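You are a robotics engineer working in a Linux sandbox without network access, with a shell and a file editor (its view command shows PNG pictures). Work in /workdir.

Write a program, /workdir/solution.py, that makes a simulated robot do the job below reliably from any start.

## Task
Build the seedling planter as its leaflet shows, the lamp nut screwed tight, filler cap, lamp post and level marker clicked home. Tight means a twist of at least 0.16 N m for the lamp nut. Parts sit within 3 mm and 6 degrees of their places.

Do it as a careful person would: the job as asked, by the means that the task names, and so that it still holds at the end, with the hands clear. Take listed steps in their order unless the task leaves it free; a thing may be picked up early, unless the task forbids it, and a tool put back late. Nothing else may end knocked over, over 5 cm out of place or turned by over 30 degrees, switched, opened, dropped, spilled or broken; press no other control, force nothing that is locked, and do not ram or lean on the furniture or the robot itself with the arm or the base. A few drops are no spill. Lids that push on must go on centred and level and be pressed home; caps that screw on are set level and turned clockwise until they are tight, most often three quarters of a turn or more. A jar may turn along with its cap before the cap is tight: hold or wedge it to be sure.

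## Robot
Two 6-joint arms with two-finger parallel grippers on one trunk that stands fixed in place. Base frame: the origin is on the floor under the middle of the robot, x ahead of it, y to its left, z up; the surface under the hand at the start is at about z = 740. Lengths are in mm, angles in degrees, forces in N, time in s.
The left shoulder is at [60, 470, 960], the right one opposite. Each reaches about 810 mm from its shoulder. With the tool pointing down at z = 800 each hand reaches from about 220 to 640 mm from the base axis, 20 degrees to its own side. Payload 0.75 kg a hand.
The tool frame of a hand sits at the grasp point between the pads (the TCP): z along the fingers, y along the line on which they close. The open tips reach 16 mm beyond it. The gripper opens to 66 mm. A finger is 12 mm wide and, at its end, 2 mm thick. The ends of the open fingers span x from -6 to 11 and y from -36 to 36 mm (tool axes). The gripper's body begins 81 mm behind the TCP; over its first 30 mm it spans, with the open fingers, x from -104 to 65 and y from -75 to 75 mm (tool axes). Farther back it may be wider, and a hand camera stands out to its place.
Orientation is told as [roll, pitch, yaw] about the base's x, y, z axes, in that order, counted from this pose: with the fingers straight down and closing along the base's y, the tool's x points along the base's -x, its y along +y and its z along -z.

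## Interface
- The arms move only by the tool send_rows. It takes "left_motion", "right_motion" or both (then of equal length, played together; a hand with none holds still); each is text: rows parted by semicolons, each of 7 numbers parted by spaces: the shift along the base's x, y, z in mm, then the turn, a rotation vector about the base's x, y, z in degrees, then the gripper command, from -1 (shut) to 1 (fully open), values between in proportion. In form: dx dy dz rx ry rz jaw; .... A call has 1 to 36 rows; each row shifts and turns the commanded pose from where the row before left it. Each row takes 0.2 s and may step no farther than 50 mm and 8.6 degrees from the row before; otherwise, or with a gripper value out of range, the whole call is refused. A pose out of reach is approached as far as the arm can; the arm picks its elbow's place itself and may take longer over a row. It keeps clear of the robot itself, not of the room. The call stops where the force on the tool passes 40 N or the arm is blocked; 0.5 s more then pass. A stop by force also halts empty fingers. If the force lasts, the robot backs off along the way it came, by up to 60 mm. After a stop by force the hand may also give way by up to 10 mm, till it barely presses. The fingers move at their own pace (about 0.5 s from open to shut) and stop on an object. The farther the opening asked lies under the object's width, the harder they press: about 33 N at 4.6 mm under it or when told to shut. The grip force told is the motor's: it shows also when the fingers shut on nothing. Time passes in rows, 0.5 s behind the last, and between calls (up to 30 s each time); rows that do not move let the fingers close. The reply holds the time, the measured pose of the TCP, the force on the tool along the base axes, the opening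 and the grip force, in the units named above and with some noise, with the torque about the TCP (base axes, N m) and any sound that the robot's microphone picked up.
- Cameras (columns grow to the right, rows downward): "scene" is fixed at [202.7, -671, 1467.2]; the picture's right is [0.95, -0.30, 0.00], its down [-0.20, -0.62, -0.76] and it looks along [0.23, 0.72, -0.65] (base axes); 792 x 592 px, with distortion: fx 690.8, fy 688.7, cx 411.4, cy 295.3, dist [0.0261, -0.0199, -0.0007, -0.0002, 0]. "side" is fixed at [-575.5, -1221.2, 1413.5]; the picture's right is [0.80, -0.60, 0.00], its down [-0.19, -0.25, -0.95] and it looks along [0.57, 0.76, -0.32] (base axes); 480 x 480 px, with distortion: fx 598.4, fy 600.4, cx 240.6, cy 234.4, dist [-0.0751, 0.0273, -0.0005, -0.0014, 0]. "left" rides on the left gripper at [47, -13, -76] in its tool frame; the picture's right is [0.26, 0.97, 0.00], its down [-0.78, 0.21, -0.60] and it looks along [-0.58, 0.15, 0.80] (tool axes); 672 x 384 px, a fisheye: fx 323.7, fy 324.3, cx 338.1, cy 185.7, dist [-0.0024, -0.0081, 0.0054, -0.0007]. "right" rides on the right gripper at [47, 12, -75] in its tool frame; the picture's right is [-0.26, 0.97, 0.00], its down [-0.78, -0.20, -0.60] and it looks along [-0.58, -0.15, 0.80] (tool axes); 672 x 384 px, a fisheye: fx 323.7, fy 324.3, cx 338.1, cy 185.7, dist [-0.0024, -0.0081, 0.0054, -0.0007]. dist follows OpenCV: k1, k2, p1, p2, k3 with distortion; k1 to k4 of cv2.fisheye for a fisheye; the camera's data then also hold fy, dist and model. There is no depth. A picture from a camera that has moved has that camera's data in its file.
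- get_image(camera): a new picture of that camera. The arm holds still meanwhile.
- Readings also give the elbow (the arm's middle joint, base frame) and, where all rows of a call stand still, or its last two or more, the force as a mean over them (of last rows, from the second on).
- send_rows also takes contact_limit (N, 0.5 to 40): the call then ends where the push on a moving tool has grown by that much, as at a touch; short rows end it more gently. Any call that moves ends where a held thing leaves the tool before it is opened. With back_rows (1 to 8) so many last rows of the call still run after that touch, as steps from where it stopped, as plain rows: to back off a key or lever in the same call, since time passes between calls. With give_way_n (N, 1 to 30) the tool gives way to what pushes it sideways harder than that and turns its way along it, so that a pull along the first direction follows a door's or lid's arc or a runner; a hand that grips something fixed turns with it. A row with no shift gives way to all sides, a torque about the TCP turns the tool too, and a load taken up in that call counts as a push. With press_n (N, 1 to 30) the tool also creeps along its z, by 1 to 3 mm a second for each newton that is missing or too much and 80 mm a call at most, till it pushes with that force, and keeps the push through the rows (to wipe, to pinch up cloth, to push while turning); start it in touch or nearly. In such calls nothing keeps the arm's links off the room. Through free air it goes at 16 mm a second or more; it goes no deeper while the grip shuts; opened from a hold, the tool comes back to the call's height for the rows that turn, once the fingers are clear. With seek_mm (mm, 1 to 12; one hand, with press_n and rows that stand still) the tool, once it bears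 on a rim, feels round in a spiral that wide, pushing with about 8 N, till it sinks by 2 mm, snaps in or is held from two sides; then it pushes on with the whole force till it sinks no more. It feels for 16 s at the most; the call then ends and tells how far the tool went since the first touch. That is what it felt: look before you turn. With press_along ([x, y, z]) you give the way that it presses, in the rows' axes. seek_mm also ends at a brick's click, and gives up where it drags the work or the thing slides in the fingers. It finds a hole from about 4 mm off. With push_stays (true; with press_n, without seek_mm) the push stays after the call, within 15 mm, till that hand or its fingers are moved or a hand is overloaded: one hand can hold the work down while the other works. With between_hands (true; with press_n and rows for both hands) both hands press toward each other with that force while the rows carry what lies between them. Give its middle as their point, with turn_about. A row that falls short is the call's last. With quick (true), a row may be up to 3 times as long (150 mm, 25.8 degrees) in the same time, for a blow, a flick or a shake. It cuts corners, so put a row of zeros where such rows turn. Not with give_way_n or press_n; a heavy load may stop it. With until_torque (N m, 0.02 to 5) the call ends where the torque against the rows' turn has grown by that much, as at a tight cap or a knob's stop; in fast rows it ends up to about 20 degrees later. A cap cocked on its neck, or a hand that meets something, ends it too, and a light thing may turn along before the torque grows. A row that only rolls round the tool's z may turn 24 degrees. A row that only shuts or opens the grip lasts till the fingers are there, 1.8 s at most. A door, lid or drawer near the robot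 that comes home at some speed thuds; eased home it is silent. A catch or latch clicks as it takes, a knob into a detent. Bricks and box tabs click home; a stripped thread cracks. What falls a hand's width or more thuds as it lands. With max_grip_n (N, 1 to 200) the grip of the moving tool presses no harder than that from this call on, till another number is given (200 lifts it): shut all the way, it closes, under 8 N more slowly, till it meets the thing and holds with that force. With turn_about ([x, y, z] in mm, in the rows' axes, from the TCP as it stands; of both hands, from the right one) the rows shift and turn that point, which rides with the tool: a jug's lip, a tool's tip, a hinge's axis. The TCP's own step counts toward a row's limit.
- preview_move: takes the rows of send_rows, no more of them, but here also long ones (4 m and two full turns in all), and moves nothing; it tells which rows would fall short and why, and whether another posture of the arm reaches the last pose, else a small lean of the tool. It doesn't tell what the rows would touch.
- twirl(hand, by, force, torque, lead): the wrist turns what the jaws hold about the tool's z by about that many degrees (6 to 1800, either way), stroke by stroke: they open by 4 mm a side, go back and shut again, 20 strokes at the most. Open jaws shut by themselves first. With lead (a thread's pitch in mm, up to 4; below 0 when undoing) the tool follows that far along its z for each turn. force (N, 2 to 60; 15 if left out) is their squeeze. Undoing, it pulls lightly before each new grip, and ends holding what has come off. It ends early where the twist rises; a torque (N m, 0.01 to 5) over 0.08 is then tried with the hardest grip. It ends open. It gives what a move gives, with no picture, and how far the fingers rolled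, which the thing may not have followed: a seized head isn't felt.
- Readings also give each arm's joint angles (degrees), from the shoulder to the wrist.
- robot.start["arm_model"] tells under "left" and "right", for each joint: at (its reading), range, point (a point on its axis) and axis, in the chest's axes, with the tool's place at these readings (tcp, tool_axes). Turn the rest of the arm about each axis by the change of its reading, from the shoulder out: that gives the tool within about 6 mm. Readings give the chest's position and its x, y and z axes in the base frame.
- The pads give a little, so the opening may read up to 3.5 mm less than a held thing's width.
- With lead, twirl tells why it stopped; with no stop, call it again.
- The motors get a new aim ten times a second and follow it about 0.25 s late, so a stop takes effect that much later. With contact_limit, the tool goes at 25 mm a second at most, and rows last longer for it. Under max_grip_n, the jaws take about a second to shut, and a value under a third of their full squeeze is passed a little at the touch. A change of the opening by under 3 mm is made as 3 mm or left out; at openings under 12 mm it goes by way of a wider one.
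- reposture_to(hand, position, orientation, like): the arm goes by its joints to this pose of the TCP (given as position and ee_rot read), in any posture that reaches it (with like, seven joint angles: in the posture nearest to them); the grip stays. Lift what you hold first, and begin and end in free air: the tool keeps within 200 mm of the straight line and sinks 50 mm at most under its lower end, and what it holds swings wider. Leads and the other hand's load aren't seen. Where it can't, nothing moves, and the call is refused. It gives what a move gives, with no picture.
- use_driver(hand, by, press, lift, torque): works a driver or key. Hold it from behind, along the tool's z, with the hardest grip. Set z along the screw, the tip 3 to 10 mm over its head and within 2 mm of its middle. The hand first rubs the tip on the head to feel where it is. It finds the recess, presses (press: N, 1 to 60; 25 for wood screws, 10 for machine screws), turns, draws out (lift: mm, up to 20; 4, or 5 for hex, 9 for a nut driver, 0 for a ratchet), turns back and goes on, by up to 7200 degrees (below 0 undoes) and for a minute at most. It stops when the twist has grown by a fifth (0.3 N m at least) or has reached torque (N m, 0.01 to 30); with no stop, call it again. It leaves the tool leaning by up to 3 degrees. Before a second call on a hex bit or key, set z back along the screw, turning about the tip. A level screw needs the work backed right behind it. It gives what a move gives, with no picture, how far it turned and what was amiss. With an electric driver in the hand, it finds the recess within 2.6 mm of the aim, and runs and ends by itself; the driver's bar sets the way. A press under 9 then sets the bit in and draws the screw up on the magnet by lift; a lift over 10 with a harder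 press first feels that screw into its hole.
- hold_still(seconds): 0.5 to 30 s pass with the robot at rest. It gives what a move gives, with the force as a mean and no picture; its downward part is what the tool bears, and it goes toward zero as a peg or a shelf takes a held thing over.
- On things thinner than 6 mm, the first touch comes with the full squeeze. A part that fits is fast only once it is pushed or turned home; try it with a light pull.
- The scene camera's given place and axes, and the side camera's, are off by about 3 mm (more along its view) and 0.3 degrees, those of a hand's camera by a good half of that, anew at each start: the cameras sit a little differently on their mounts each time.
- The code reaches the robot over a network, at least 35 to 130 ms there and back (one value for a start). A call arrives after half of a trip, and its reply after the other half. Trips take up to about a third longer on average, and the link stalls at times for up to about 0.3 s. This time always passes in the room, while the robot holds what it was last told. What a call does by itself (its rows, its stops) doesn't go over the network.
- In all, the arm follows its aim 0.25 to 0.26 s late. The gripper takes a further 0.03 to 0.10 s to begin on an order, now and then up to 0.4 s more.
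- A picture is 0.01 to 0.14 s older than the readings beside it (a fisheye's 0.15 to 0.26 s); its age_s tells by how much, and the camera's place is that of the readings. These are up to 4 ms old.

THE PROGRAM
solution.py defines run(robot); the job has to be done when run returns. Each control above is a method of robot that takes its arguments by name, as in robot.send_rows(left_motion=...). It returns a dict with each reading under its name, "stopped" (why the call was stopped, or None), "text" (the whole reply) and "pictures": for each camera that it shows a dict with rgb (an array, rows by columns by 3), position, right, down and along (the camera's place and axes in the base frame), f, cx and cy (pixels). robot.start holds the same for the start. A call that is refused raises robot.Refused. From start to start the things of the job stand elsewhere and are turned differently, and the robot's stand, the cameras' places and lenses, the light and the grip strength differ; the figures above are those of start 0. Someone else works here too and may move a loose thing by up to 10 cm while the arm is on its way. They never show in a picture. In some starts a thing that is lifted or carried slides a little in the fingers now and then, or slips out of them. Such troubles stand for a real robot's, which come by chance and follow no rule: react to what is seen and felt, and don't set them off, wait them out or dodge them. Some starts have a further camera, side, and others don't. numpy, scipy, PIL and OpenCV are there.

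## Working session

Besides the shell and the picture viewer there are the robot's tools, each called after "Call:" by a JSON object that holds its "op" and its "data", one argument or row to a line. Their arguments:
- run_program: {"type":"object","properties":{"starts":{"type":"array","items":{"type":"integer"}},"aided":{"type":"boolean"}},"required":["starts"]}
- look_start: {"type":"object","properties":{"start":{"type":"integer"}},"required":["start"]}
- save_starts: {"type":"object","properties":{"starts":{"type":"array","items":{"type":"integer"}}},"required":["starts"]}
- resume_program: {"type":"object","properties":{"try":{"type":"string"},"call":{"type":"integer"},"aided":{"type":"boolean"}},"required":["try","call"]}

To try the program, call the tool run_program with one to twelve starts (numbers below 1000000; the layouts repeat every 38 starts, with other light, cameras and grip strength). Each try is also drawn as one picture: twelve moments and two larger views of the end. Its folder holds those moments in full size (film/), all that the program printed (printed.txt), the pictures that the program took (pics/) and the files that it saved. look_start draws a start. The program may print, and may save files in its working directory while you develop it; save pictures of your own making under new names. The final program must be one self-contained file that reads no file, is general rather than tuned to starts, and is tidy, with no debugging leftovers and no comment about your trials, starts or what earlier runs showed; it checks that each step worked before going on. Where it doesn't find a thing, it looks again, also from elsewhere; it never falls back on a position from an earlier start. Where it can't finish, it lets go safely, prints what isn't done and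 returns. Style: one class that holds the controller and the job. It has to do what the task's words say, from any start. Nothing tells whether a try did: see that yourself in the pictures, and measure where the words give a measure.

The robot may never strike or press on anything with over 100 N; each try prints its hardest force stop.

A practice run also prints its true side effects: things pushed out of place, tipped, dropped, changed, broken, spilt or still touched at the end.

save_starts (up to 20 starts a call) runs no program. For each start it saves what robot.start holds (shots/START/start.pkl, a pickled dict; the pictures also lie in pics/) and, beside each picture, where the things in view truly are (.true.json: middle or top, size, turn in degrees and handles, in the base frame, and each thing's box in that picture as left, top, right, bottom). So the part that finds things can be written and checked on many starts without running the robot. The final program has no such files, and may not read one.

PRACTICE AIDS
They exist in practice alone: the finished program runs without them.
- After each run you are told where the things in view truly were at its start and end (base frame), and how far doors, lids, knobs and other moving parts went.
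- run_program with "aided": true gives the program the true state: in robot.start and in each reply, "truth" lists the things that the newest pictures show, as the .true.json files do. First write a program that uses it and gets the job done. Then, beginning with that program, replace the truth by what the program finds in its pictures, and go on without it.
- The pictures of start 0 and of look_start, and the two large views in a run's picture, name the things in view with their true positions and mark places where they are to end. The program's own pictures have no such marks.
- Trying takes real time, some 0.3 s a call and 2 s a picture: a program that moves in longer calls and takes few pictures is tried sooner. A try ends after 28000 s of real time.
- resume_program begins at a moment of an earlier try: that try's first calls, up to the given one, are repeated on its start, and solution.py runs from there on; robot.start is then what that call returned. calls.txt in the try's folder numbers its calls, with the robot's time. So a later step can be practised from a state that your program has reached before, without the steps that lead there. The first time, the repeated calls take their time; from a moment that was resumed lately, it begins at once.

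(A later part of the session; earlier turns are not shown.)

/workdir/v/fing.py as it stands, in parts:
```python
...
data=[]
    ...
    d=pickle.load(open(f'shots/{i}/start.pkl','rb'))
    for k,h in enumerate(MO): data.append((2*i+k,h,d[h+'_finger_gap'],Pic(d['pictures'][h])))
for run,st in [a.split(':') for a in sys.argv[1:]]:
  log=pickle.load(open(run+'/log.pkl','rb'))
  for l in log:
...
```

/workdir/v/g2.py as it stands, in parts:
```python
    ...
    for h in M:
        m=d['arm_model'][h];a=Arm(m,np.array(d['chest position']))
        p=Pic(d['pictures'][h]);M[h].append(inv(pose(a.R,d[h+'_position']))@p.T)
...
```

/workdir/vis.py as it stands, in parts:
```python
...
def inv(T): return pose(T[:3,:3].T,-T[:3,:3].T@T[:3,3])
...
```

View /workdir/v/a.jpg

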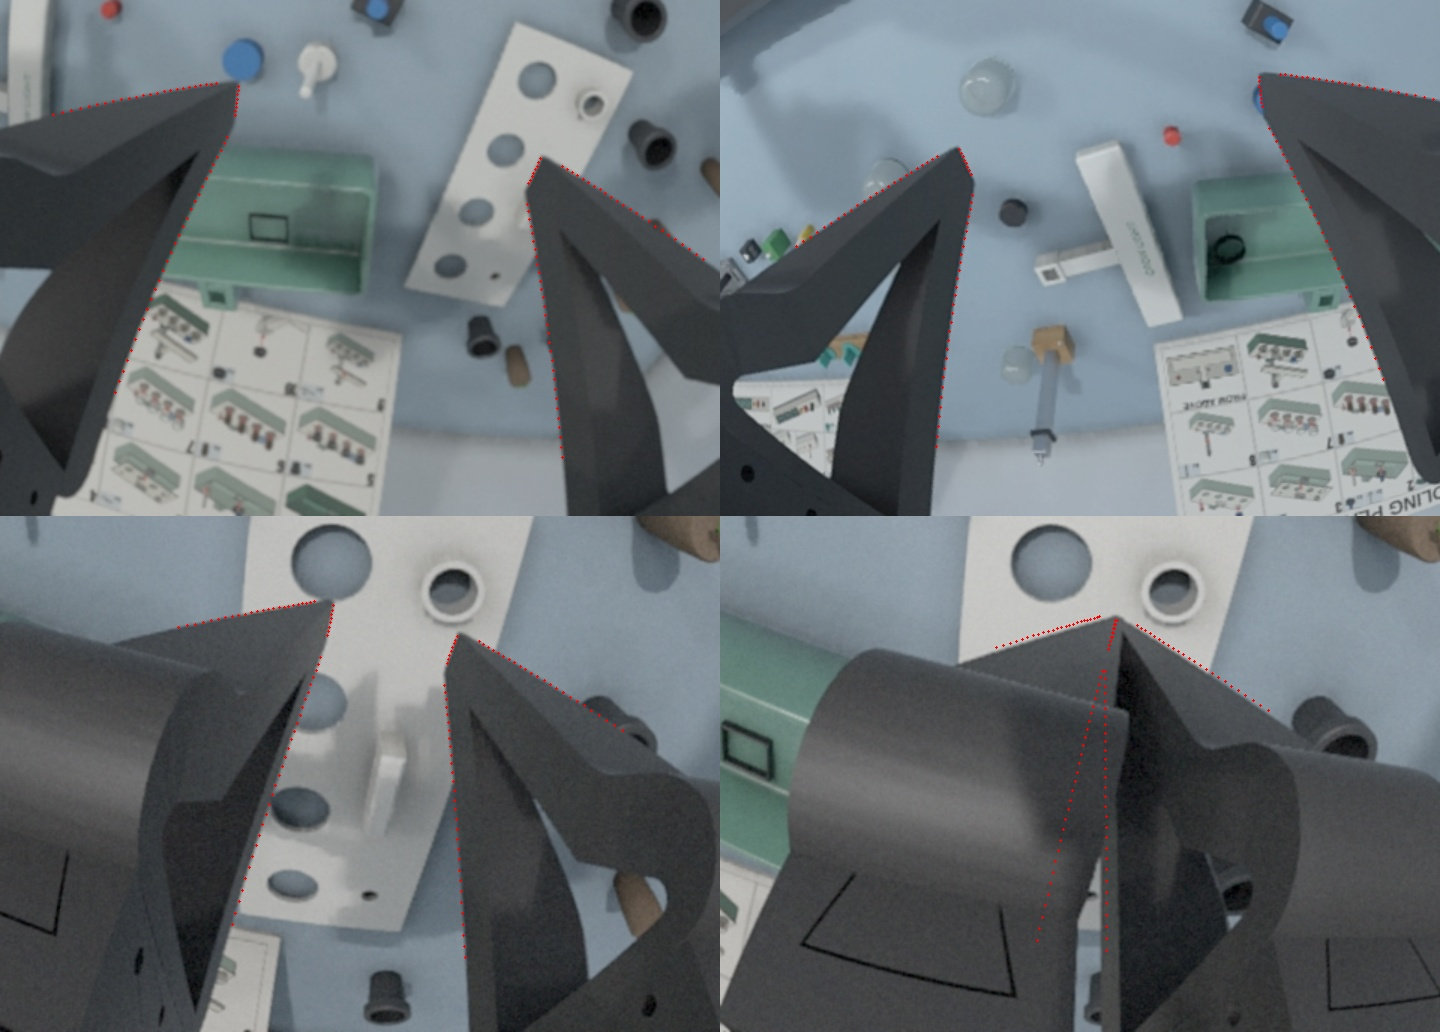

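```bash
cd /workdir
cat > geo.py <<'E'
import cv2
import numpy as np
from types import SimpleNamespace as Bag
from scipy.spatial.transform import Rotation

TABLE = 740.0

def turn(v):
    """Rotation matrix of a rotation vector (radians)."""
    x, y, z = v
    angle = (x * x + y * y + z * z) ** 0.5
    if angle < 1e-12:
        return np.eye(3)
    k = np.array([[0, -z, y], [z, 0, -x], [-y, x, 0]]) / angle
    return np.eye(3) + np.sin(angle) * k + (1 - np.cos(angle)) * k @ k

def rotvec(R):
    return Rotation.from_matrix(R).as_rotvec()

def frame(p=(0, 0, 0), R=None):
    T = np.eye(4)
    T[:3, 3] = p
    if R is not None:
        T[:3, :3] = R
    return T

def upright(x, y, z=TABLE, yaw=0.0):
    return frame((x, y, z), turn((0, 0, np.radians(yaw))))

def nudge(v):
    return frame(v[:3], turn(v[3:]))

def inverse(T):
    return frame(-T[:3, :3].T @ T[:3, 3], T[:3, :3].T)

def apply(T, P):
    return np.asarray(P, float) @ T[:3, :3].T + T[:3, 3]

def unit(v):
    return v / (np.linalg.norm(v, axis=-1, keepdims=True) + 1e-12)

def yaw_of(T):
    return np.degrees(np.arctan2(T[1, 0], T[0, 0]))

def wrap(angle, period=360.0):
    return (angle + period / 2) % period - period / 2

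def box(x, y, z, colour, bevel=0.0):
    """A block, or with colour None a cut-out, from its spans along the three axes."""
    lo, hi = np.array([x, y, z], float).T
    return Bag(lo=lo, hi=hi, colour=colour, bevel=bevel, profile=None)

def lathe(profile, colour, at=(0, 0), bevel=0.0):
    """A round body, or with colour None a bore, from (radius, height) pairs that rise."""
    profile = np.array(profile, float)
    r = profile[:, 0].max()
    return Bag(lo=np.array([at[0] - r, at[1] - r, profile[0, 1]]), hi=np.array([at[0] + r, at[1] + r, profile[-1, 1]]),
               colour=colour, bevel=bevel, profile=profile, at=np.array(at, float))

def rod(radius, z, colour, at=(0, 0), bevel=0.0):
    return lathe([(radius, z[0]), (radius, z[1])], colour, at, bevel)

def filled(parts, P):
    """For each point the number (from 1) of the part that it lies in, else 0."""
    out = np.zeros(P.shape[:-1], int)
    x, y, z = P[..., 0], P[..., 1], P[..., 2]
    for i, part in enumerate(parts):
        hit = (z > part.lo[2]) & (z < part.hi[2]) & (x > part.lo[0]) & (x < part.hi[0]) & (y > part.lo[1]) & (y < part.hi[1])
        if part.profile is not None:
            hit[hit] = np.hypot(x[hit] - part.at[0], y[hit] - part.at[1]) < np.interp(z[hit], part.profile[:, 1], part.profile[:, 0])
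        out[hit] = i + 1 if part.colour else 0
    return out

def raw_edges(part, like):
    """Points along a part's edges: place, and the outward normals of the two faces that meet there."""
    rows = []
    if part.profile is None:
        for a in range(3):
            b, c = (a + 1) % 3, (a + 2) % 3
            length = like.hi[a] - like.lo[a]
            n = int(np.clip(length / 2.5, 2, 12 + length / 8))
            margin = min((0.8 + like.bevel) / length, 0.4)
            for sb in (-1, 1):
                for sc in (-1, 1):
                    row = np.zeros((n, 3, 3))
                    row[:, 0, a] = part.lo[a] + np.linspace(margin, 1 - margin, n) * (part.hi[a] - part.lo[a])
                    row[:, 0, b] = part.hi[b] if sb > 0 else part.lo[b]
                    row[:, 0, c] = part.hi[c] if sc > 0 else part.lo[c]
                    row[:, 1, b], row[:, 2, c] = sb, sc
                    rows.append(row)
        return np.concatenate(rows)
    def normals(p):
        d = np.diff(np.vstack([[0, p[0, 1]], p, [0, p[-1, 1]]]), axis=0)
        return unit(np.c_[d[:, 1], -d[:, 0]])
    face, plain = normals(part.profile), normals(like.profile)
    for i, (r, z) in enumerate(part.profile):
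        if plain[i] @ plain[i + 1] < 0.75:
            t = np.linspace(0, 2 * np.pi, int(np.clip(like.profile[i, 0] * 2.5, 16, 44)), endpoint=False)
            c, s, one = np.cos(t), np.sin(t), np.ones(len(t))
            rows.append(np.stack([np.c_[part.at[0] + r * c, part.at[1] + r * s, z * one]]
                                 + [np.c_[n[0] * c, n[0] * s, n[1] * one] for n in face[i:i + 2]], 1))
    return np.concatenate(rows) if rows else np.zeros((0, 3, 3))

def raw_flanks(part, like):
    """Points along a round part's profile: axis x, y, radius, height, normal's radial and upward share."""
    rows = [np.zeros((0, 6))]
    if part.profile is not None and part.colour:
        for i in range(len(part.profile) - 1):
            a, d, plain = part.profile[i], part.profile[i + 1] - part.profile[i], like.profile[i + 1] - like.profile[i]
            if plain[1] > 1.0:
                n = max(int(np.hypot(*plain) / 2.2), 1)
                along = a + ((np.arange(n) + 0.5) / n)[:, None] * d
                rows.append(np.c_[np.tile(part.at, (n, 1)), along, np.tile(unit(np.array([d[1], -d[0]])), (n, 1))])
    return np.concatenate(rows)

def shape(*parts, like=None):
    """A thing's model: its parts, and those of their edges and flanks that lie on its surface."""
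    base = like.parts if like else parts
    raw = [raw_edges(p, q) for p, q in zip(parts, base)]
    E = np.concatenate(raw)
    owner = np.repeat(np.arange(len(parts)), [len(r) for r in raw])
    raw = [raw_flanks(p, q) for p, q in zip(parts, base)]
    F = np.concatenate(raw)
    f_owner = np.repeat(np.arange(len(parts)), [len(r) for r in raw])
    if like:
        keep, signs, stuff, convex = like.memo
    else:
        quadrants = np.array([(-1, -1), (-1, 1), (1, -1), (1, 1)])
        inside = filled(parts, E[:, None, 0] + 0.3 * (quadrants[:, :1] * E[:, None, 1] + quadrants[:, 1:] * E[:, None, 2]))
        count = (inside > 0).sum(1)
        colours = np.array([''] + [p.colour or '' for p in parts])[inside]
        mixed = np.array([len(set(c) - {''}) > 1 for c in colours])
        keep = (count == 1) | ((count == 3) & mixed)
        convex = count[keep] == 1
        signs = np.where(convex[:, None], -quadrants[inside[keep].argmax(1)], quadrants[inside[keep].argmin(1)])
        stuff = inside[keep].max(1) - 1
    E, owner = E[keep], owner[keep]
    solid = [p for p in parts if p.colour]
    return Bag(parts=parts, lo=np.min([p.lo for p in solid], 0), hi=np.max([p.hi for p in solid], 0),
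               P=E[:, 0], n1=E[:, 1] * signs[:, :1], n2=E[:, 2] * signs[:, 1:], convex=convex, stuff=stuff,
               bevel=np.array([p.bevel for p in parts])[owner] * convex, flanks=F, flank_stuff=f_owner,
               memo=(keep, signs, stuff, convex))

def contour(model, eye):
    """The model's edges as seen from eye (its own frame), hidden ones included."""
    view = unit(eye - model.P)
    a, b = (model.n1 * view).sum(1), (model.n2 * view).sum(1)
    outline = (a * b < 0) & model.convex
    across = unit(np.cross(np.cross(model.n1, model.n2), view))
    middle = unit(model.n1 + model.n2)
    across *= np.where((across * middle).sum(1) < 0, -1, 1)[:, None]
    bulge = np.where(outline[:, None], across, middle)
    P = model.P + model.bevel[:, None] * (bulge - model.n1 - model.n2)
    seen = outline | (np.minimum(a, b) > 0.06)
    x, y, r, z, nr, nz = np.tile(model.flanks, (2, 1)).T
    cos = (r + nz / nr * (z - eye[2])) / (np.hypot(eye[0] - x, eye[1] - y) + 1e-6)
    t = np.arctan2(eye[1] - y, eye[0] - x) + np.arccos(np.clip(cos, -1, 1)) * np.repeat([-1, 1], len(model.flanks))
    c, s = np.cos(t), np.sin(t)
    return Bag(P=np.vstack([P, np.c_[x + r * c, y + r * s, z]]), across=np.vstack([across, np.c_[nr * c, nr * s, nz]]),
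               lift=np.vstack([np.where(outline[:, None], across, middle) + middle * model.bevel[:, None] * 0.85, np.c_[nr * c, nr * s, nz]]),
               outline=np.r_[outline, np.ones(len(x), bool)], seen=np.r_[seen, abs(cos) < 0.97],
               stuff=np.r_[model.stuff, np.tile(model.flank_stuff, 2)])

def pierced(model, A, B):
    """For the lines from the points A to B: the first part of the model that each meets (from 1), else 0."""
    d = B - A + 1e-9
    t0, t1 = (model.lo - A) / d, (model.hi - A) / d
    near = np.clip(np.minimum(t0, t1).max(1), 0, 1)
    far = np.clip(np.maximum(t0, t1).min(1), 0, 1)
    hit = np.flatnonzero(far > near)
    out = np.zeros(len(A), int)
    if len(hit):
        n = int(np.clip((model.hi - model.lo).max() / 2, 20, 56))
        t = near[hit, None] + (far - near)[hit, None] * ((np.arange(n) + 0.5) / n) ** 1.3
        inside = filled(model.parts, A[hit, None] + t[..., None] * d[hit, None])
        out[hit] = inside[np.arange(len(hit)), (inside > 0).argmax(1)]
    return out

def project(pic, P):
    """Pixels of points given in the camera's frame."""
    k = pic.dist
    if pic.fisheye:
        r = np.hypot(P[..., 0], P[..., 1]) + 1e-9
        t = np.minimum(np.arctan2(r, P[..., 2]), 1.6)
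        t2 = t * t
        return P[..., :2] * (t * (1 + t2 * (k[0] + t2 * (k[1] + t2 * (k[2] + t2 * k[3])))) / r)[..., None] * pic.focal + pic.centre
    x, y = P[..., 0] / P[..., 2], P[..., 1] / P[..., 2]
    r2 = np.minimum(x * x + y * y, 1.5)
    g = 1 + r2 * (k[0] + r2 * (k[1] + r2 * k[4]))
    return np.stack([x * g + 2 * k[2] * x * y + k[3] * (r2 + 2 * x * x),
                     y * g + k[2] * (r2 + 2 * y * y) + 2 * k[3] * x * y], -1) * pic.focal + pic.centre

def rays(pic, uv):
    """Unit rays of pixels, in the camera's frame."""
    uv = np.asarray(uv, float).reshape(-1, 2)
    m = (uv - pic.centre) / pic.focal
    for _ in range(5):
        t = np.linalg.norm(m, axis=1, keepdims=True) + 1e-9
        P = np.c_[m * np.sin(t) / t, np.cos(t)] if pic.fisheye else np.c_[m, np.ones(len(m))]
        m = m + (uv - project(pic, P)) / pic.focal
    return unit(P)

def picture(data):
    """A camera's reply as a Bag: lens, told pose and the colours on a log scale."""
    u, _, v = np.linalg.svd(np.array([data['right'], data['down'], data['along']], float).T)
    rgb = np.asarray(data['rgb'])
    return Bag(rgb=rgb, focal=np.array([data['f'], data.get('fy', data['f'])]), centre=np.array([data['cx'], data['cy']]),
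               dist=np.array(data.get('dist', np.zeros(5))), fisheye=data.get('model') == 'fisheye', told=frame(data['position'], u @ v),
               smooth=cv2.GaussianBlur(rgb.astype(np.float32), (0, 0), 0.7), free=np.ones(rgb.shape[:2], bool))

MOUNT = frame((47.23, -12.4, -75.65), Rotation.from_matrix(
    [[0.256, -0.7758, -0.5767], [0.9667, 0.2054, 0.1527], [0, -0.5966, 0.8025]]).as_matrix())
MOUNTS = {'left': MOUNT, 'right': np.diag([1, -1, 1, 1.0]) @ MOUNT @ np.diag([-1, 1, 1, 1.0])}
FINGER = [np.array([(-1.2, 0, 16), (9, 0, 16.3), (-1.2, 2.4, 16), (8.5, 2.4, 16), (-28, 7.5, -60), (22, 6, -47), (21.5, 26, -45),
                    (-28, 26, -60), (22, 6, -66), (22, 26, -66)], float),
          np.array([(x, y, z) for y in (4.5, 25.5) for x, z in ((22, -43), (29, -46), (32, -51), (31, -57), (24, -61), (22, -72), (0, -66))], float)]

def hull_mask(pic, P, mask):
    """Paints the outline of the convex body with the corners P (camera's frame) into mask."""
    t = np.linspace(0, 1, 7)[:, None, None]
    for a in range(len(P)):
        lines = project(pic, P[a] + t * (P - P[a]))
        for b in range(a + 1, len(P)):
            for c in range(b + 1, len(P)):
                side = project(pic, P[b] + t[1:-1, 0] * (P[c] - P[b]))
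                cv2.fillPoly(mask, [np.vstack([lines[:, b], side, lines[::-1, c]]).round().astype(np.int32)], 1)

def mask_fingers(pic, mount, gap):
    mask = np.zeros(pic.rgb.shape[:2], np.uint8)
    for side in (1, -1):
        for corners in FINGER:
            hull_mask(pic, apply(inverse(mount), (corners + [0, gap / 2, 0]) * [1, side, 1]), mask)
    v, u = np.indices(mask.shape)
    mask[np.hypot(u - pic.centre[0], v - pic.centre[1]) > 345] = 1
    pic.free = cv2.dilate(mask, np.ones((7, 7), np.uint8)) == 0

def visible_edges(pic, camera, model, pose, others=()):
    """The edges of a model at pose that the camera sees; others are (model, pose) pairs that may hide them."""
    eye = apply(inverse(pose), camera[:3, 3])
    c = contour(model, eye)
    to_camera = inverse(camera) @ pose
    uv = project(pic, apply(to_camera, c.P))
    h, w = pic.free.shape
    i = np.flatnonzero(c.seen & (uv[:, 0] > 3) & (uv[:, 0] < w - 4) & (uv[:, 1] > 3) & (uv[:, 1] < h - 4))
    i = i[pic.free[uv[i, 1].round().astype(int), uv[i, 0].round().astype(int)]]
    start = c.P + 0.6 * c.lift
    i = i[pierced(model, start[i], eye) == 0]
    for other, place in others:
        there = inverse(place) @ pose
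        i = i[pierced(other, apply(there, start[i]), apply(there, eye)) == 0]
    P, across = c.P[i], c.across[i]
    along = project(pic, apply(to_camera, P + 0.1 * np.cross(across, unit(eye - P)))) - uv[i]
    normal = unit(np.c_[-along[:, 1], along[:, 0]])
    normal *= np.sign(((project(pic, apply(to_camera, P + 0.1 * across)) - uv[i]) * normal).sum(1))[:, None]
    behind = pierced(model, start[i], start[i] + 300 * unit(P - eye))
    colours = np.array([''] + [p.colour or '' for p in model.parts])
    colour = colours[c.stuff[i] + 1]
    return Bag(index=i, P=P, uv=uv[i], normal=normal, colour=colour, outline=c.outline[i],
               border=c.outline[i] & (colours[behind] != colour))
E
cat > ba.py <<'E'
"""offline bundle adjustment of dims, thing poses and camera poses"""
import sys;sys.path.insert(0,'/workdir')
from geo import *
import pickle,kin
np.set_printoptions(precision=2,suppress=True,linewidth=220)
def profiles(pic,uv,n,S):
    s=np.arange(-S-1,S+1.01,.5);t=np.c_[-n[:,1],n[:,0]];pr=0
    for k in(-1.2,0,1.2):
        g=(uv[:,None]+k*t[:,None]+s[None,:,None]*n[:,None]).astype(np.float32)
        pr=pr+cv2.remap(pic.smooth,g[...,0],g[...,1],cv2.INTER_CUBIC,borderMode=cv2.BORDER_REPLICATE)/3
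    return s[2:-2],(pr[:,4:]-pr[:,:-4])/2,pr[:,2:-2]
def measure(pic,e,S,thr=1.5):
    if len(e.uv)==0: return np.zeros(0),np.zeros(0)
    s,g,pr=profiles(pic,e.uv,e.normal,S)
    m=np.sqrt((g**2).mean(2)+3*(g-g.mean(2,keepdims=True)).var(2))
    pk=(m[:,1:-1]>=m[:,:-2])&(m[:,1:-1]>m[:,2:])
    sc=pk*np.minimum(m[:,1:-1],12)**.7*np.exp(-.5*(s[1:-1]/(.6*S))**2)
    lum=g.mean(2)[:,1:-1]
    sc*=np.where((e.border&(e.colour=='white'))[:,None]&(lum>0)|(e.border&(e.colour=='black'))[:,None]&(lum<0),.3,1)
    j=sc.argmax(1)+1;a=np.arange(len(j));y0,y1,y2=m[a,j-1],m[a,j],m[a,j+1]
    o=s[j]+.5*np.clip(.5*(y0-y2)/(y0-2*y1+y2-1e-9),-1,1)
    return o,(sc.max(1)>0)*(y1>thr)*np.minimum(y1/8,1)*np.where(e.outline,1,.6)
def draw(pic,cam,things,scale=2,gamma=.7,crop=None):
    im=cv2.resize((255*(pic.rgb[:,:,::-1]/255.)**gamma).astype(np.uint8),None,fx=scale,fy=scale,interpolation=cv2.INTER_CUBIC)
    for i,(m,T) in enumerate(things):
        e=visible_edges(pic,cam,m,T,[t for k,t in enumerate(things) if k!=i])
        for u,b in zip((e.uv+.5)*scale-.5,e.border): cv2.circle(im,tuple(int(round(a)) for a in u),1,(0,0,255) if b else (0,255,255),-1)
    if crop: im=im[crop[1]*scale:crop[3]*scale,crop[0]*scale:crop[2]*scale]
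    return im
def coarse(pic,cam,things,R=40):
    g=cv2.GaussianBlur(np.log(pic.smooth+20),(0,0),1.5);gx=cv2.Sobel(g,-1,1,0)/8;gy=cv2.Sobel(g,-1,0,1)/8
    O=np.stack([cv2.GaussianBlur(np.minimum(np.sqrt(((gx*np.cos(a)+gy*np.sin(a))**2).mean(2)),.04)*pic.free,(0,0),1.5).astype(np.float32) for a in np.arange(8)*np.pi/8])
    es=[(visible_edges(pic,cam,m,T),T) for m,T in things];P=np.vstack([apply(T,e.P[e.border]) for e,T in es]);n=np.vstack([e.normal[e.border] for e,T in es])
    if len(P)<20: return cam
    k=np.round(np.arctan2(n[:,1],n[:,0])/np.pi*8).astype(int)%8
    rng=np.random.default_rng(0);sel=rng.permutation(len(P))[:300];P,k=P[sel],k[sel]
    uv=project(pic,apply(inverse(cam),P));Jm=np.stack([(project(pic,apply(inverse(cam@nudge(d*1e-4)),P))-uv)/1e-4 for d in np.eye(6)],-1)
    mu=np.zeros(6);C=np.diag((np.array([4,4,4,.03,.03,.03])*R/40)**2)
    for it in range(7):
        X=rng.multivariate_normal(mu,C,2000);U=(uv+np.einsum('nij,sj->sni',Jm,X)).round().astype(int)
        sc=O[k,U[...,1].clip(0,O.shape[1]-1),U[...,0].clip(0,O.shape[2]-1)].sum(1);el=X[np.argsort(-sc)[:40]];mu=el.mean(0);C=np.cov(el.T)*1.3+C*.05
    return cam@nudge(mu)
def load(run,mounts=None):
    log=pickle.load(open(run+'/log.pkl','rb'));out=[]
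    for l in log:
        if l['tag']=='pic':
            p=picture(l['pic']);p.h=l['h'];p.r=l['r'];p.cam=p.told.copy()
            if p.h in MOUNTS:
                p.mount=MOUNTS[p.h]@nudge(mounts[p.h]);mask_fingers(p,p.mount,l['r'][p.h+'_finger_gap'])
            out.append(p)
    return log,out
def bundle(pics,D,build,things,free,schedule=(6,4,3,2,2),camsig=(20,.1),verbose=True,thr=1.5,fixcam=False):
    """things: list of Bag(kind,T,sig(6)); free: dict dim->sigma"""
    names=list(free);D0=dict(D);T0=[t.T.copy() for t in things]
    for S in schedule:
        M=build(D);nd=len(names);nt=6*len(things);N=nd+nt+6*len(pics);H=np.zeros((N,N));b=np.zeros(N)
        Md=[]
        for nme in names:
            m2=build({**D,nme:D[nme]+.02},M);Md.append({k:m for k,m in m2.items() if any(np.any(p.lo!=q.lo) or np.any(p.hi!=q.hi) or p.bevel!=q.bevel or (p.profile is not None and np.any(p.profile!=q.profile)) for p,q in zip(m.parts,M[k].parts))})
        stat={}
        for ip,p in enumerate(pics):
            p.n=0
            for it,t in enumerate(things):
                if getattr(t,'pics',None) is not None and ip not in t.pics: continue
                e=visible_edges(p,p.cam,M[t.kind],t.T,[(M[o.kind],o.T) for o in things if o is not t and np.linalg.norm(o.T[:3,3]-t.T[:3,3])<330])
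                if len(e.uv)<3: continue
                o,w=measure(p,e,S,thr);A=inverse(p.cam)@t.T
                f=lambda A,P:((project(p,apply(A,P))-e.uv)*e.normal).sum(1)
                eye=apply(inverse(t.T),p.cam[:3,3]);cols=[];idx=[]
                for k in range(nd):
                    if t.kind in Md[k]: cols.append(np.clip(f(A,contour(Md[k][t.kind],eye).P[e.index])/.02,-20,20));idx.append(k)
                for k,d in enumerate(np.eye(6)*1e-4):
                    cols.append(f(A@nudge(d),e.P)/1e-4);idx.append(nd+6*it+k)
                    cols.append(f(inverse(nudge(d))@A,e.P)/1e-4);idx.append(nd+nt+6*ip+k)
                Jm=np.array(cols).T;ww=w/(1+(o/(S/3))**2)**2/.4**2
                H[np.ix_(idx,idx)]+=Jm.T@(Jm*ww[:,None]);b[idx]+=Jm.T@(ww*o);stat.setdefault(t.kind,[]).append(o[w>0]);p.n+=((abs(o)<.7)&(w>0)).sum()
        for k,nme in enumerate(names): H[k,k]+=1/free[nme]**2;b[k]+=(D0[nme]-D[nme])/free[nme]**2
        for it,t in enumerate(things):
            s=slice(nd+6*it,nd+6*it+6);E=inverse(t.T)@T0[it];H[s,s]+=np.diag(1/np.array(t.sig)**2);b[s]+=np.r_[E[:3,3],rotvec(E[:3,:3])]/np.array(t.sig)**2
        for ip,p in enumerate(pics):
            s=slice(nd+nt+6*ip,nd+nt+6*ip+6);sg=np.repeat(camsig,3)*(1e-6 if fixcam else 1);E=inverse(p.cam)@getattr(p,'prior',p.told);H[s,s]+=np.diag(1/sg**2)
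            if not fixcam: b[s]+=np.r_[E[:3,3],rotvec(E[:3,:3])]/sg**2
        C=np.linalg.inv(H);x=C@b
        for k,nme in enumerate(names): D[nme]+=x[k]
        for it,t in enumerate(things): t.T=t.T@nudge(x[nd+6*it:nd+6*it+6])
        for ip,p in enumerate(pics): s=slice(nd+nt+6*ip,nd+nt+6*ip+6);p.cam=p.cam@nudge(x[s]);p.cov=C[s,s]
    if verbose:
        print({k:round(float(np.median(abs(np.concatenate(v)))),2) for k,v in stat.items()})
        print(', '.join('%s=%.2f'%(n,D[n])+('(%.2f)'%C[k,k]**.5 if C[k,k]>.01 else '') for k,n in enumerate(names)))
E
cat > models.py <<'E'
from geo import *
D=dict(dz0=7,dz1=10,hx1=35,hx2=104,hy=-22,hr=17,sx=104,sy=30,sr=5.5,nx=-104,ny=30,nr=13.7,ni=10.3,nz=21,fx=26,fy0=14,fy1=26,fz=34,fb=1.5,dl=145,dw=59,
 pr0=13.5,pr1=16.5,pz1=33,pr2=20.5,pz2=41,pi=15.5,pb=.3,gr0=11,gr1=14.5,gz=48,
 tl=145,tw=59,tz=62,tb=2,til=141,tiw=55,tf=4,tib=1,kx=19,ky=97,kz=62,kh=10.5,khy=78,kb=1.5,
 qx=-35,qy=20,qa=20,qb=16,qw=2.5,qz=10,ox=104,oy=30,oo=19,oi=16,oz=10,
 ux=17,uy=13,uz=30,ub=1.5,ur=6,uh=50,uo=0,lr=15,lz=14,ls=3.2,lh=85,lb=1,cr=17,cz=14,cb=1,mr=8,mz=16,mb=1)
def build(D,like=None):
    d=Bag(**D);P={}
    P['deck']=[box((-d.dl,d.dl),(-d.dw,d.dw),(d.dz0,d.dz1),'white'),box((-d.fx,d.fx),(d.fy0,d.fy1),(d.dz1-1,d.fz),'white',d.fb),rod(d.nr,(d.dz1-1,d.nz),'white',(d.nx,d.ny)),rod(d.ni,(d.dz0,d.nz),None,(d.nx,d.ny)),
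       rod(d.sr,(d.dz0,d.dz1),None,(d.sx,d.sy))]+[rod(d.hr,(d.dz0,d.dz1),None,(x,d.hy)) for x in(-d.hx2,-d.hx1,d.hx1,d.hx2)]
    P['pot']=[lathe([(d.pr0,0),(d.pr1,d.pz1)],'black'),rod(d.pr2,(d.pz1,d.pz2),'black',bevel=d.pb),lathe([(12,3),(d.pi,d.pz2)],None)]
    P['plug']=[lathe([(d.gr0,0),(d.gr1,d.gz)],'brown')]
    P['trough']=[box((-d.tl,d.tl),(-d.tw,d.tw),(0,d.tz),'green',d.tb),box((-d.kx,d.kx),(d.tw-2,d.ky),(0,d.kz),'green',d.kb),box((-d.til,d.til),(-d.tiw,d.tiw),(d.tf,d.tz),None,d.tib),box((-d.kh,d.kh),(d.khy-d.kh,d.khy+d.kh),(20,d.kz),None),
       box((d.qx-d.qa,d.qx+d.qa),(d.qy-d.qb,d.qy+d.qb),(d.tf,d.qz),'black'),box((d.qx-d.qa+d.qw,d.qx+d.qa-d.qw),(d.qy-d.qb+d.qw,d.qy+d.qb-d.qw),(d.tf,d.qz),None),
       rod(d.oo,(d.tf,d.oz),'black',(d.ox,d.oy)),rod(d.oi,(d.tf,d.oz),None,(d.ox,d.oy))]
    P['pump']=[box((-d.ux,d.ux),(-d.uy,d.uy),(0,d.uz),'black',d.ub),rod(d.ur,(d.uz,d.uh),'blue',(d.uo,0))]
    P['float']=[rod(d.lr,(0,d.lz),'white',bevel=d.lb),rod(d.ls,(d.lz,d.lh),'white')]
    P['cap']=[rod(d.cr,(0,d.cz),'blue',bevel=d.cb)]
    P['marker']=[rod(d.mr,(0,d.mz),'red',bevel=d.mb)]
    return {k:shape(*p,like=like[k] if like else None) for k,p in P.items()}
E
cat > v/b1.py <<'E'
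import sys;sys.path.insert(0,'/workdir')
from ba import *
from models import *
X=np.load('v/mounts.npy')
log,pics=load('runs/005_start1',{'left':X[2],'right':X[3]})
FL=[30,30,1e-4,1e-6,1e-6,.2];RD=[30,30,1e-4,1e-6,1e-6,1e-6]
things=[Bag(kind='deck',T=upright(548,278,740,5),sig=[1e-3,1e-3,1e-4,1e-6,1e-6,1e-5])]+[Bag(kind='pot',T=upright(*p),sig=RD) for p in[(342,301),(489,405),(596,399),(777,364)]]+[Bag(kind='plug',T=upright(*p),sig=RD) for p in[(372,385),(528,489),(607,509),(694,472)]]
M=build(D)
for p in pics: p.cam=coarse(p,p.told,[(M[t.kind],t.T) for t in things])
bundle(pics,D,build,things,{},(5,3,3))
bundle(pics,D,build,things,{k:3 for k in 'dz0 dz1 hx1 hx2 hy hr sx sy sr nx ny nr ni nz fx fy0 fy1 fz dw pr0 pr1 pz1 pr2 pi gr0 gr1 gz'.split()},(4,3,3,2,2,1.5,1.5))
print([t.T[:2,3] for t in things],[int(p.n) for p in pics])
M=build(D)
cv2.imwrite('v/a.jpg',np.vstack([draw(pics[i],pics[i].cam,[(M[t.kind],t.T) for t in things]) for i in(0,27)]))
pickle.dump((D,things,[(p.cam,p.told,p.cov,p.n,p.mount,p.r) for p in pics]),open('v/b1.pkl','wb'))
E
time python3 v/b1.py
```

```text
{'deck': 0.41, 'pot': 0.51, 'plug': 0.57}

{'deck': 0.41, 'pot': 0.24, 'plug': 0.32}
dz0=7.51, dz1=10.93, hx1=34.98, hx2=104.18, hy=-21.87, hr=17.15, sx=104.61, sy=30.04, sr=5.23, nx=-105.17, ny=29.97, nr=13.28, ni=10.18, nz=23.04, fx=26.32, fy0=13.69, fy1=25.79, fz=33.17, dw=59.36, pr0=13.66, pr1=17.50, pz1=31.87, pr2=20.20, pi=14.90, gr0=11.95, gr1=14.92, gz=49.17
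[array([548., 278.]), array([341.52, 299.69]), array([488.52, 405.29]), array([596.2 , 399.01]), array([779.1 , 364.89]), array([371.58, 385.53]), array([528.24, 490.13]), array([608.44, 511.45]), array([696.65, 474.25])] [657, 677, 673, 628, 590, 609, 615, 611, 647, 645, 636, 666, 675, 681, 659, 671, 654, 672, 579, 521, 461, 423, 196, 684, 837, 550, 670, 577, 340, 783, 834, 674, 950, 473, 767, 571, 609, 985, 838, 728, 779, 771, 389, 652, 662, 956, 952, 715, 659, 566, 938, 703, 980, 538]
real	0m25.582s
user	0m25.954s
sys	0m0.796s
```

View /workdir/v/a.jpg

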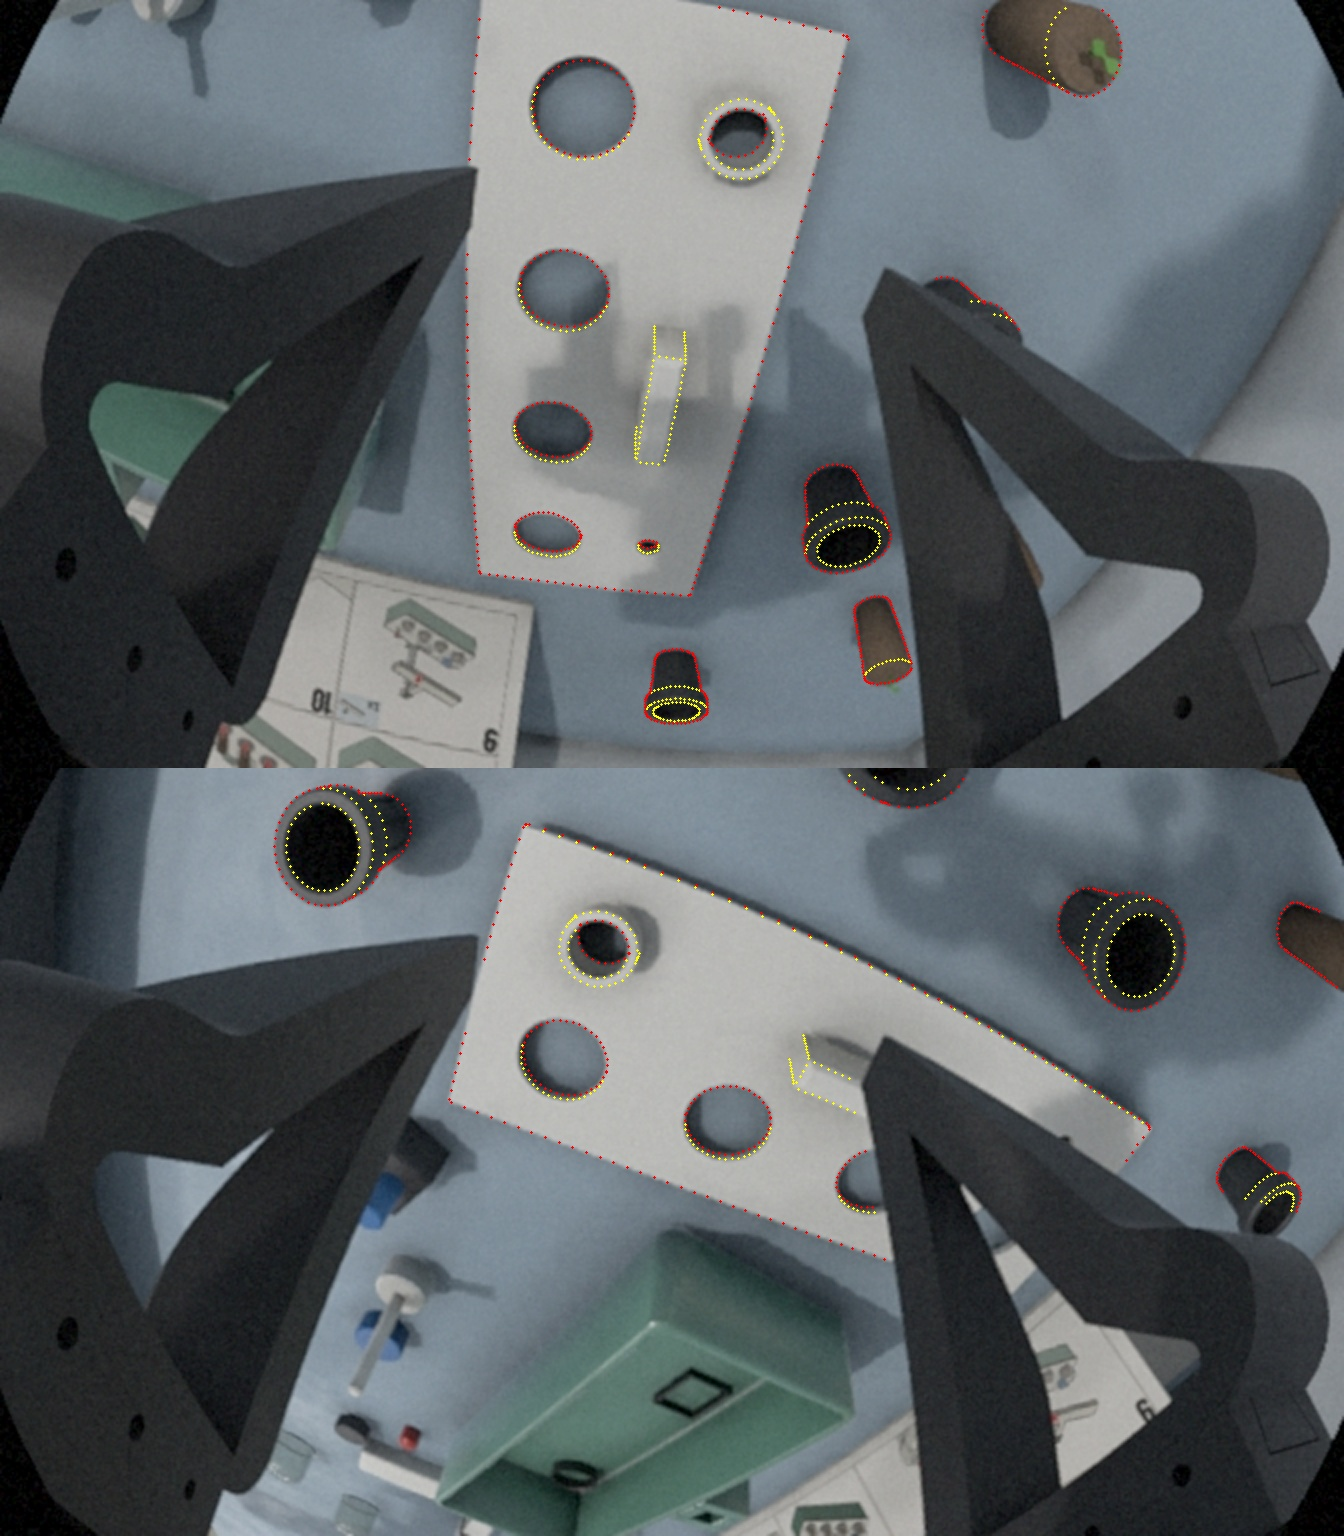

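```bash
cd /workdir; cat > v/b2.py <<'E'
import sys;sys.path.insert(0,'/workdir')
from ba import *
from models import *
X=np.load('v/mounts.npy')
log,pics=load('runs/005_start1',{'left':X[2],'right':X[3]})
D,things,cams=pickle.load(open('v/b1.pkl','rb'))
for p,c in zip(pics,cams): p.cam=c[0]
pics=pics[16:18]+pics[23:]
for g in(1,1.6,2.2):
    for p in pics: p.smooth=cv2.GaussianBlur(((p.rgb/255.)**g*255/g/.5**(g-1)).astype(np.float32),(0,0),.7)
    print(g);bundle(pics,D,build,things,{k:3 for k in 'dz0 dz1 hx1 hx2 hy hr sx sy sr nx ny nr ni nz fx fy0 fy1 fz dw pr0 pr1 pz1 pr2 pi gr0 gr1 gz'.split()},(2,2,1.5,1.5,1.5))
    print([t.T[:2,3] for t in things[-3:]])
E
time python3 v/b2.py
```

```text
1
{'deck': 0.17, 'pot': 0.27, 'plug': 0.31}
dz0=9.38, dz1=10.51, hx1=35.00, hx2=104.91, hy=-22.03, hr=17.40, sx=104.87, sy=29.86, sr=5.17, nx=-104.89, ny=29.94, nr=13.26, ni=10.07, nz=22.87, fx=26.21, fy0=13.62, fy1=25.83, fz=32.93, dw=59.10, pr0=13.53, pr1=17.45, pz1=31.93, pr2=20.14, pi=14.86, gr0=11.81, gr1=14.89, gz=49.47
[array([528.18, 489.13]), array([608.22, 510.53]), array([695.88, 473.31])]
1.6
{'deck': 0.21, 'pot': 0.23, 'plug': 0.31}
dz0=10.21, dz1=10.59, hx1=35.05, hx2=105.05, hy=-22.09, hr=17.56, sx=104.95, sy=29.90, sr=5.39, nx=-105.07, ny=30.03, nr=13.26, ni=10.31, nz=22.76, fx=26.22, fy0=13.69, fy1=25.91, fz=32.95, dw=59.14, pr0=13.82, pr1=17.69, pz1=31.82, pr2=20.29, pi=15.18, gr0=12.11, gr1=14.96, gz=49.70
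[array([528.04, 489.43]), array([608.07, 510.77]), array([695.95, 473.61])]
2.2
{'deck': 0.18, 'pot': 0.17, 'plug': 0.32}
dz0=10.21(3.00), dz1=10.16, hx1=35.05(3.00), hx2=105.05(3.00), hy=-22.09(3.00), hr=17.56(3.00), sx=104.95(3.00), sy=29.90(3.00), sr=5.39(3.00), nx=-107.24(0.14), ny=29.78(1.54), nr=13.51, ni=10.66, nz=22.49, fx=26.71, fy0=13.01(1.54), fy1=25.43(1.54), fz=32.88, dw=59.14(3.00), pr0=14.65, pr1=18.05, pz1=31.87, pr2=20.90, pi=16.00, gr0=12.71, gr1=15.30, gz=50.43
[array([527.72, 492.51]), array([608.97, 513.83]), array([698.28, 475.8 ])]
real	0m19.322s
user	0m20.762s
sys	0m0.292s
```

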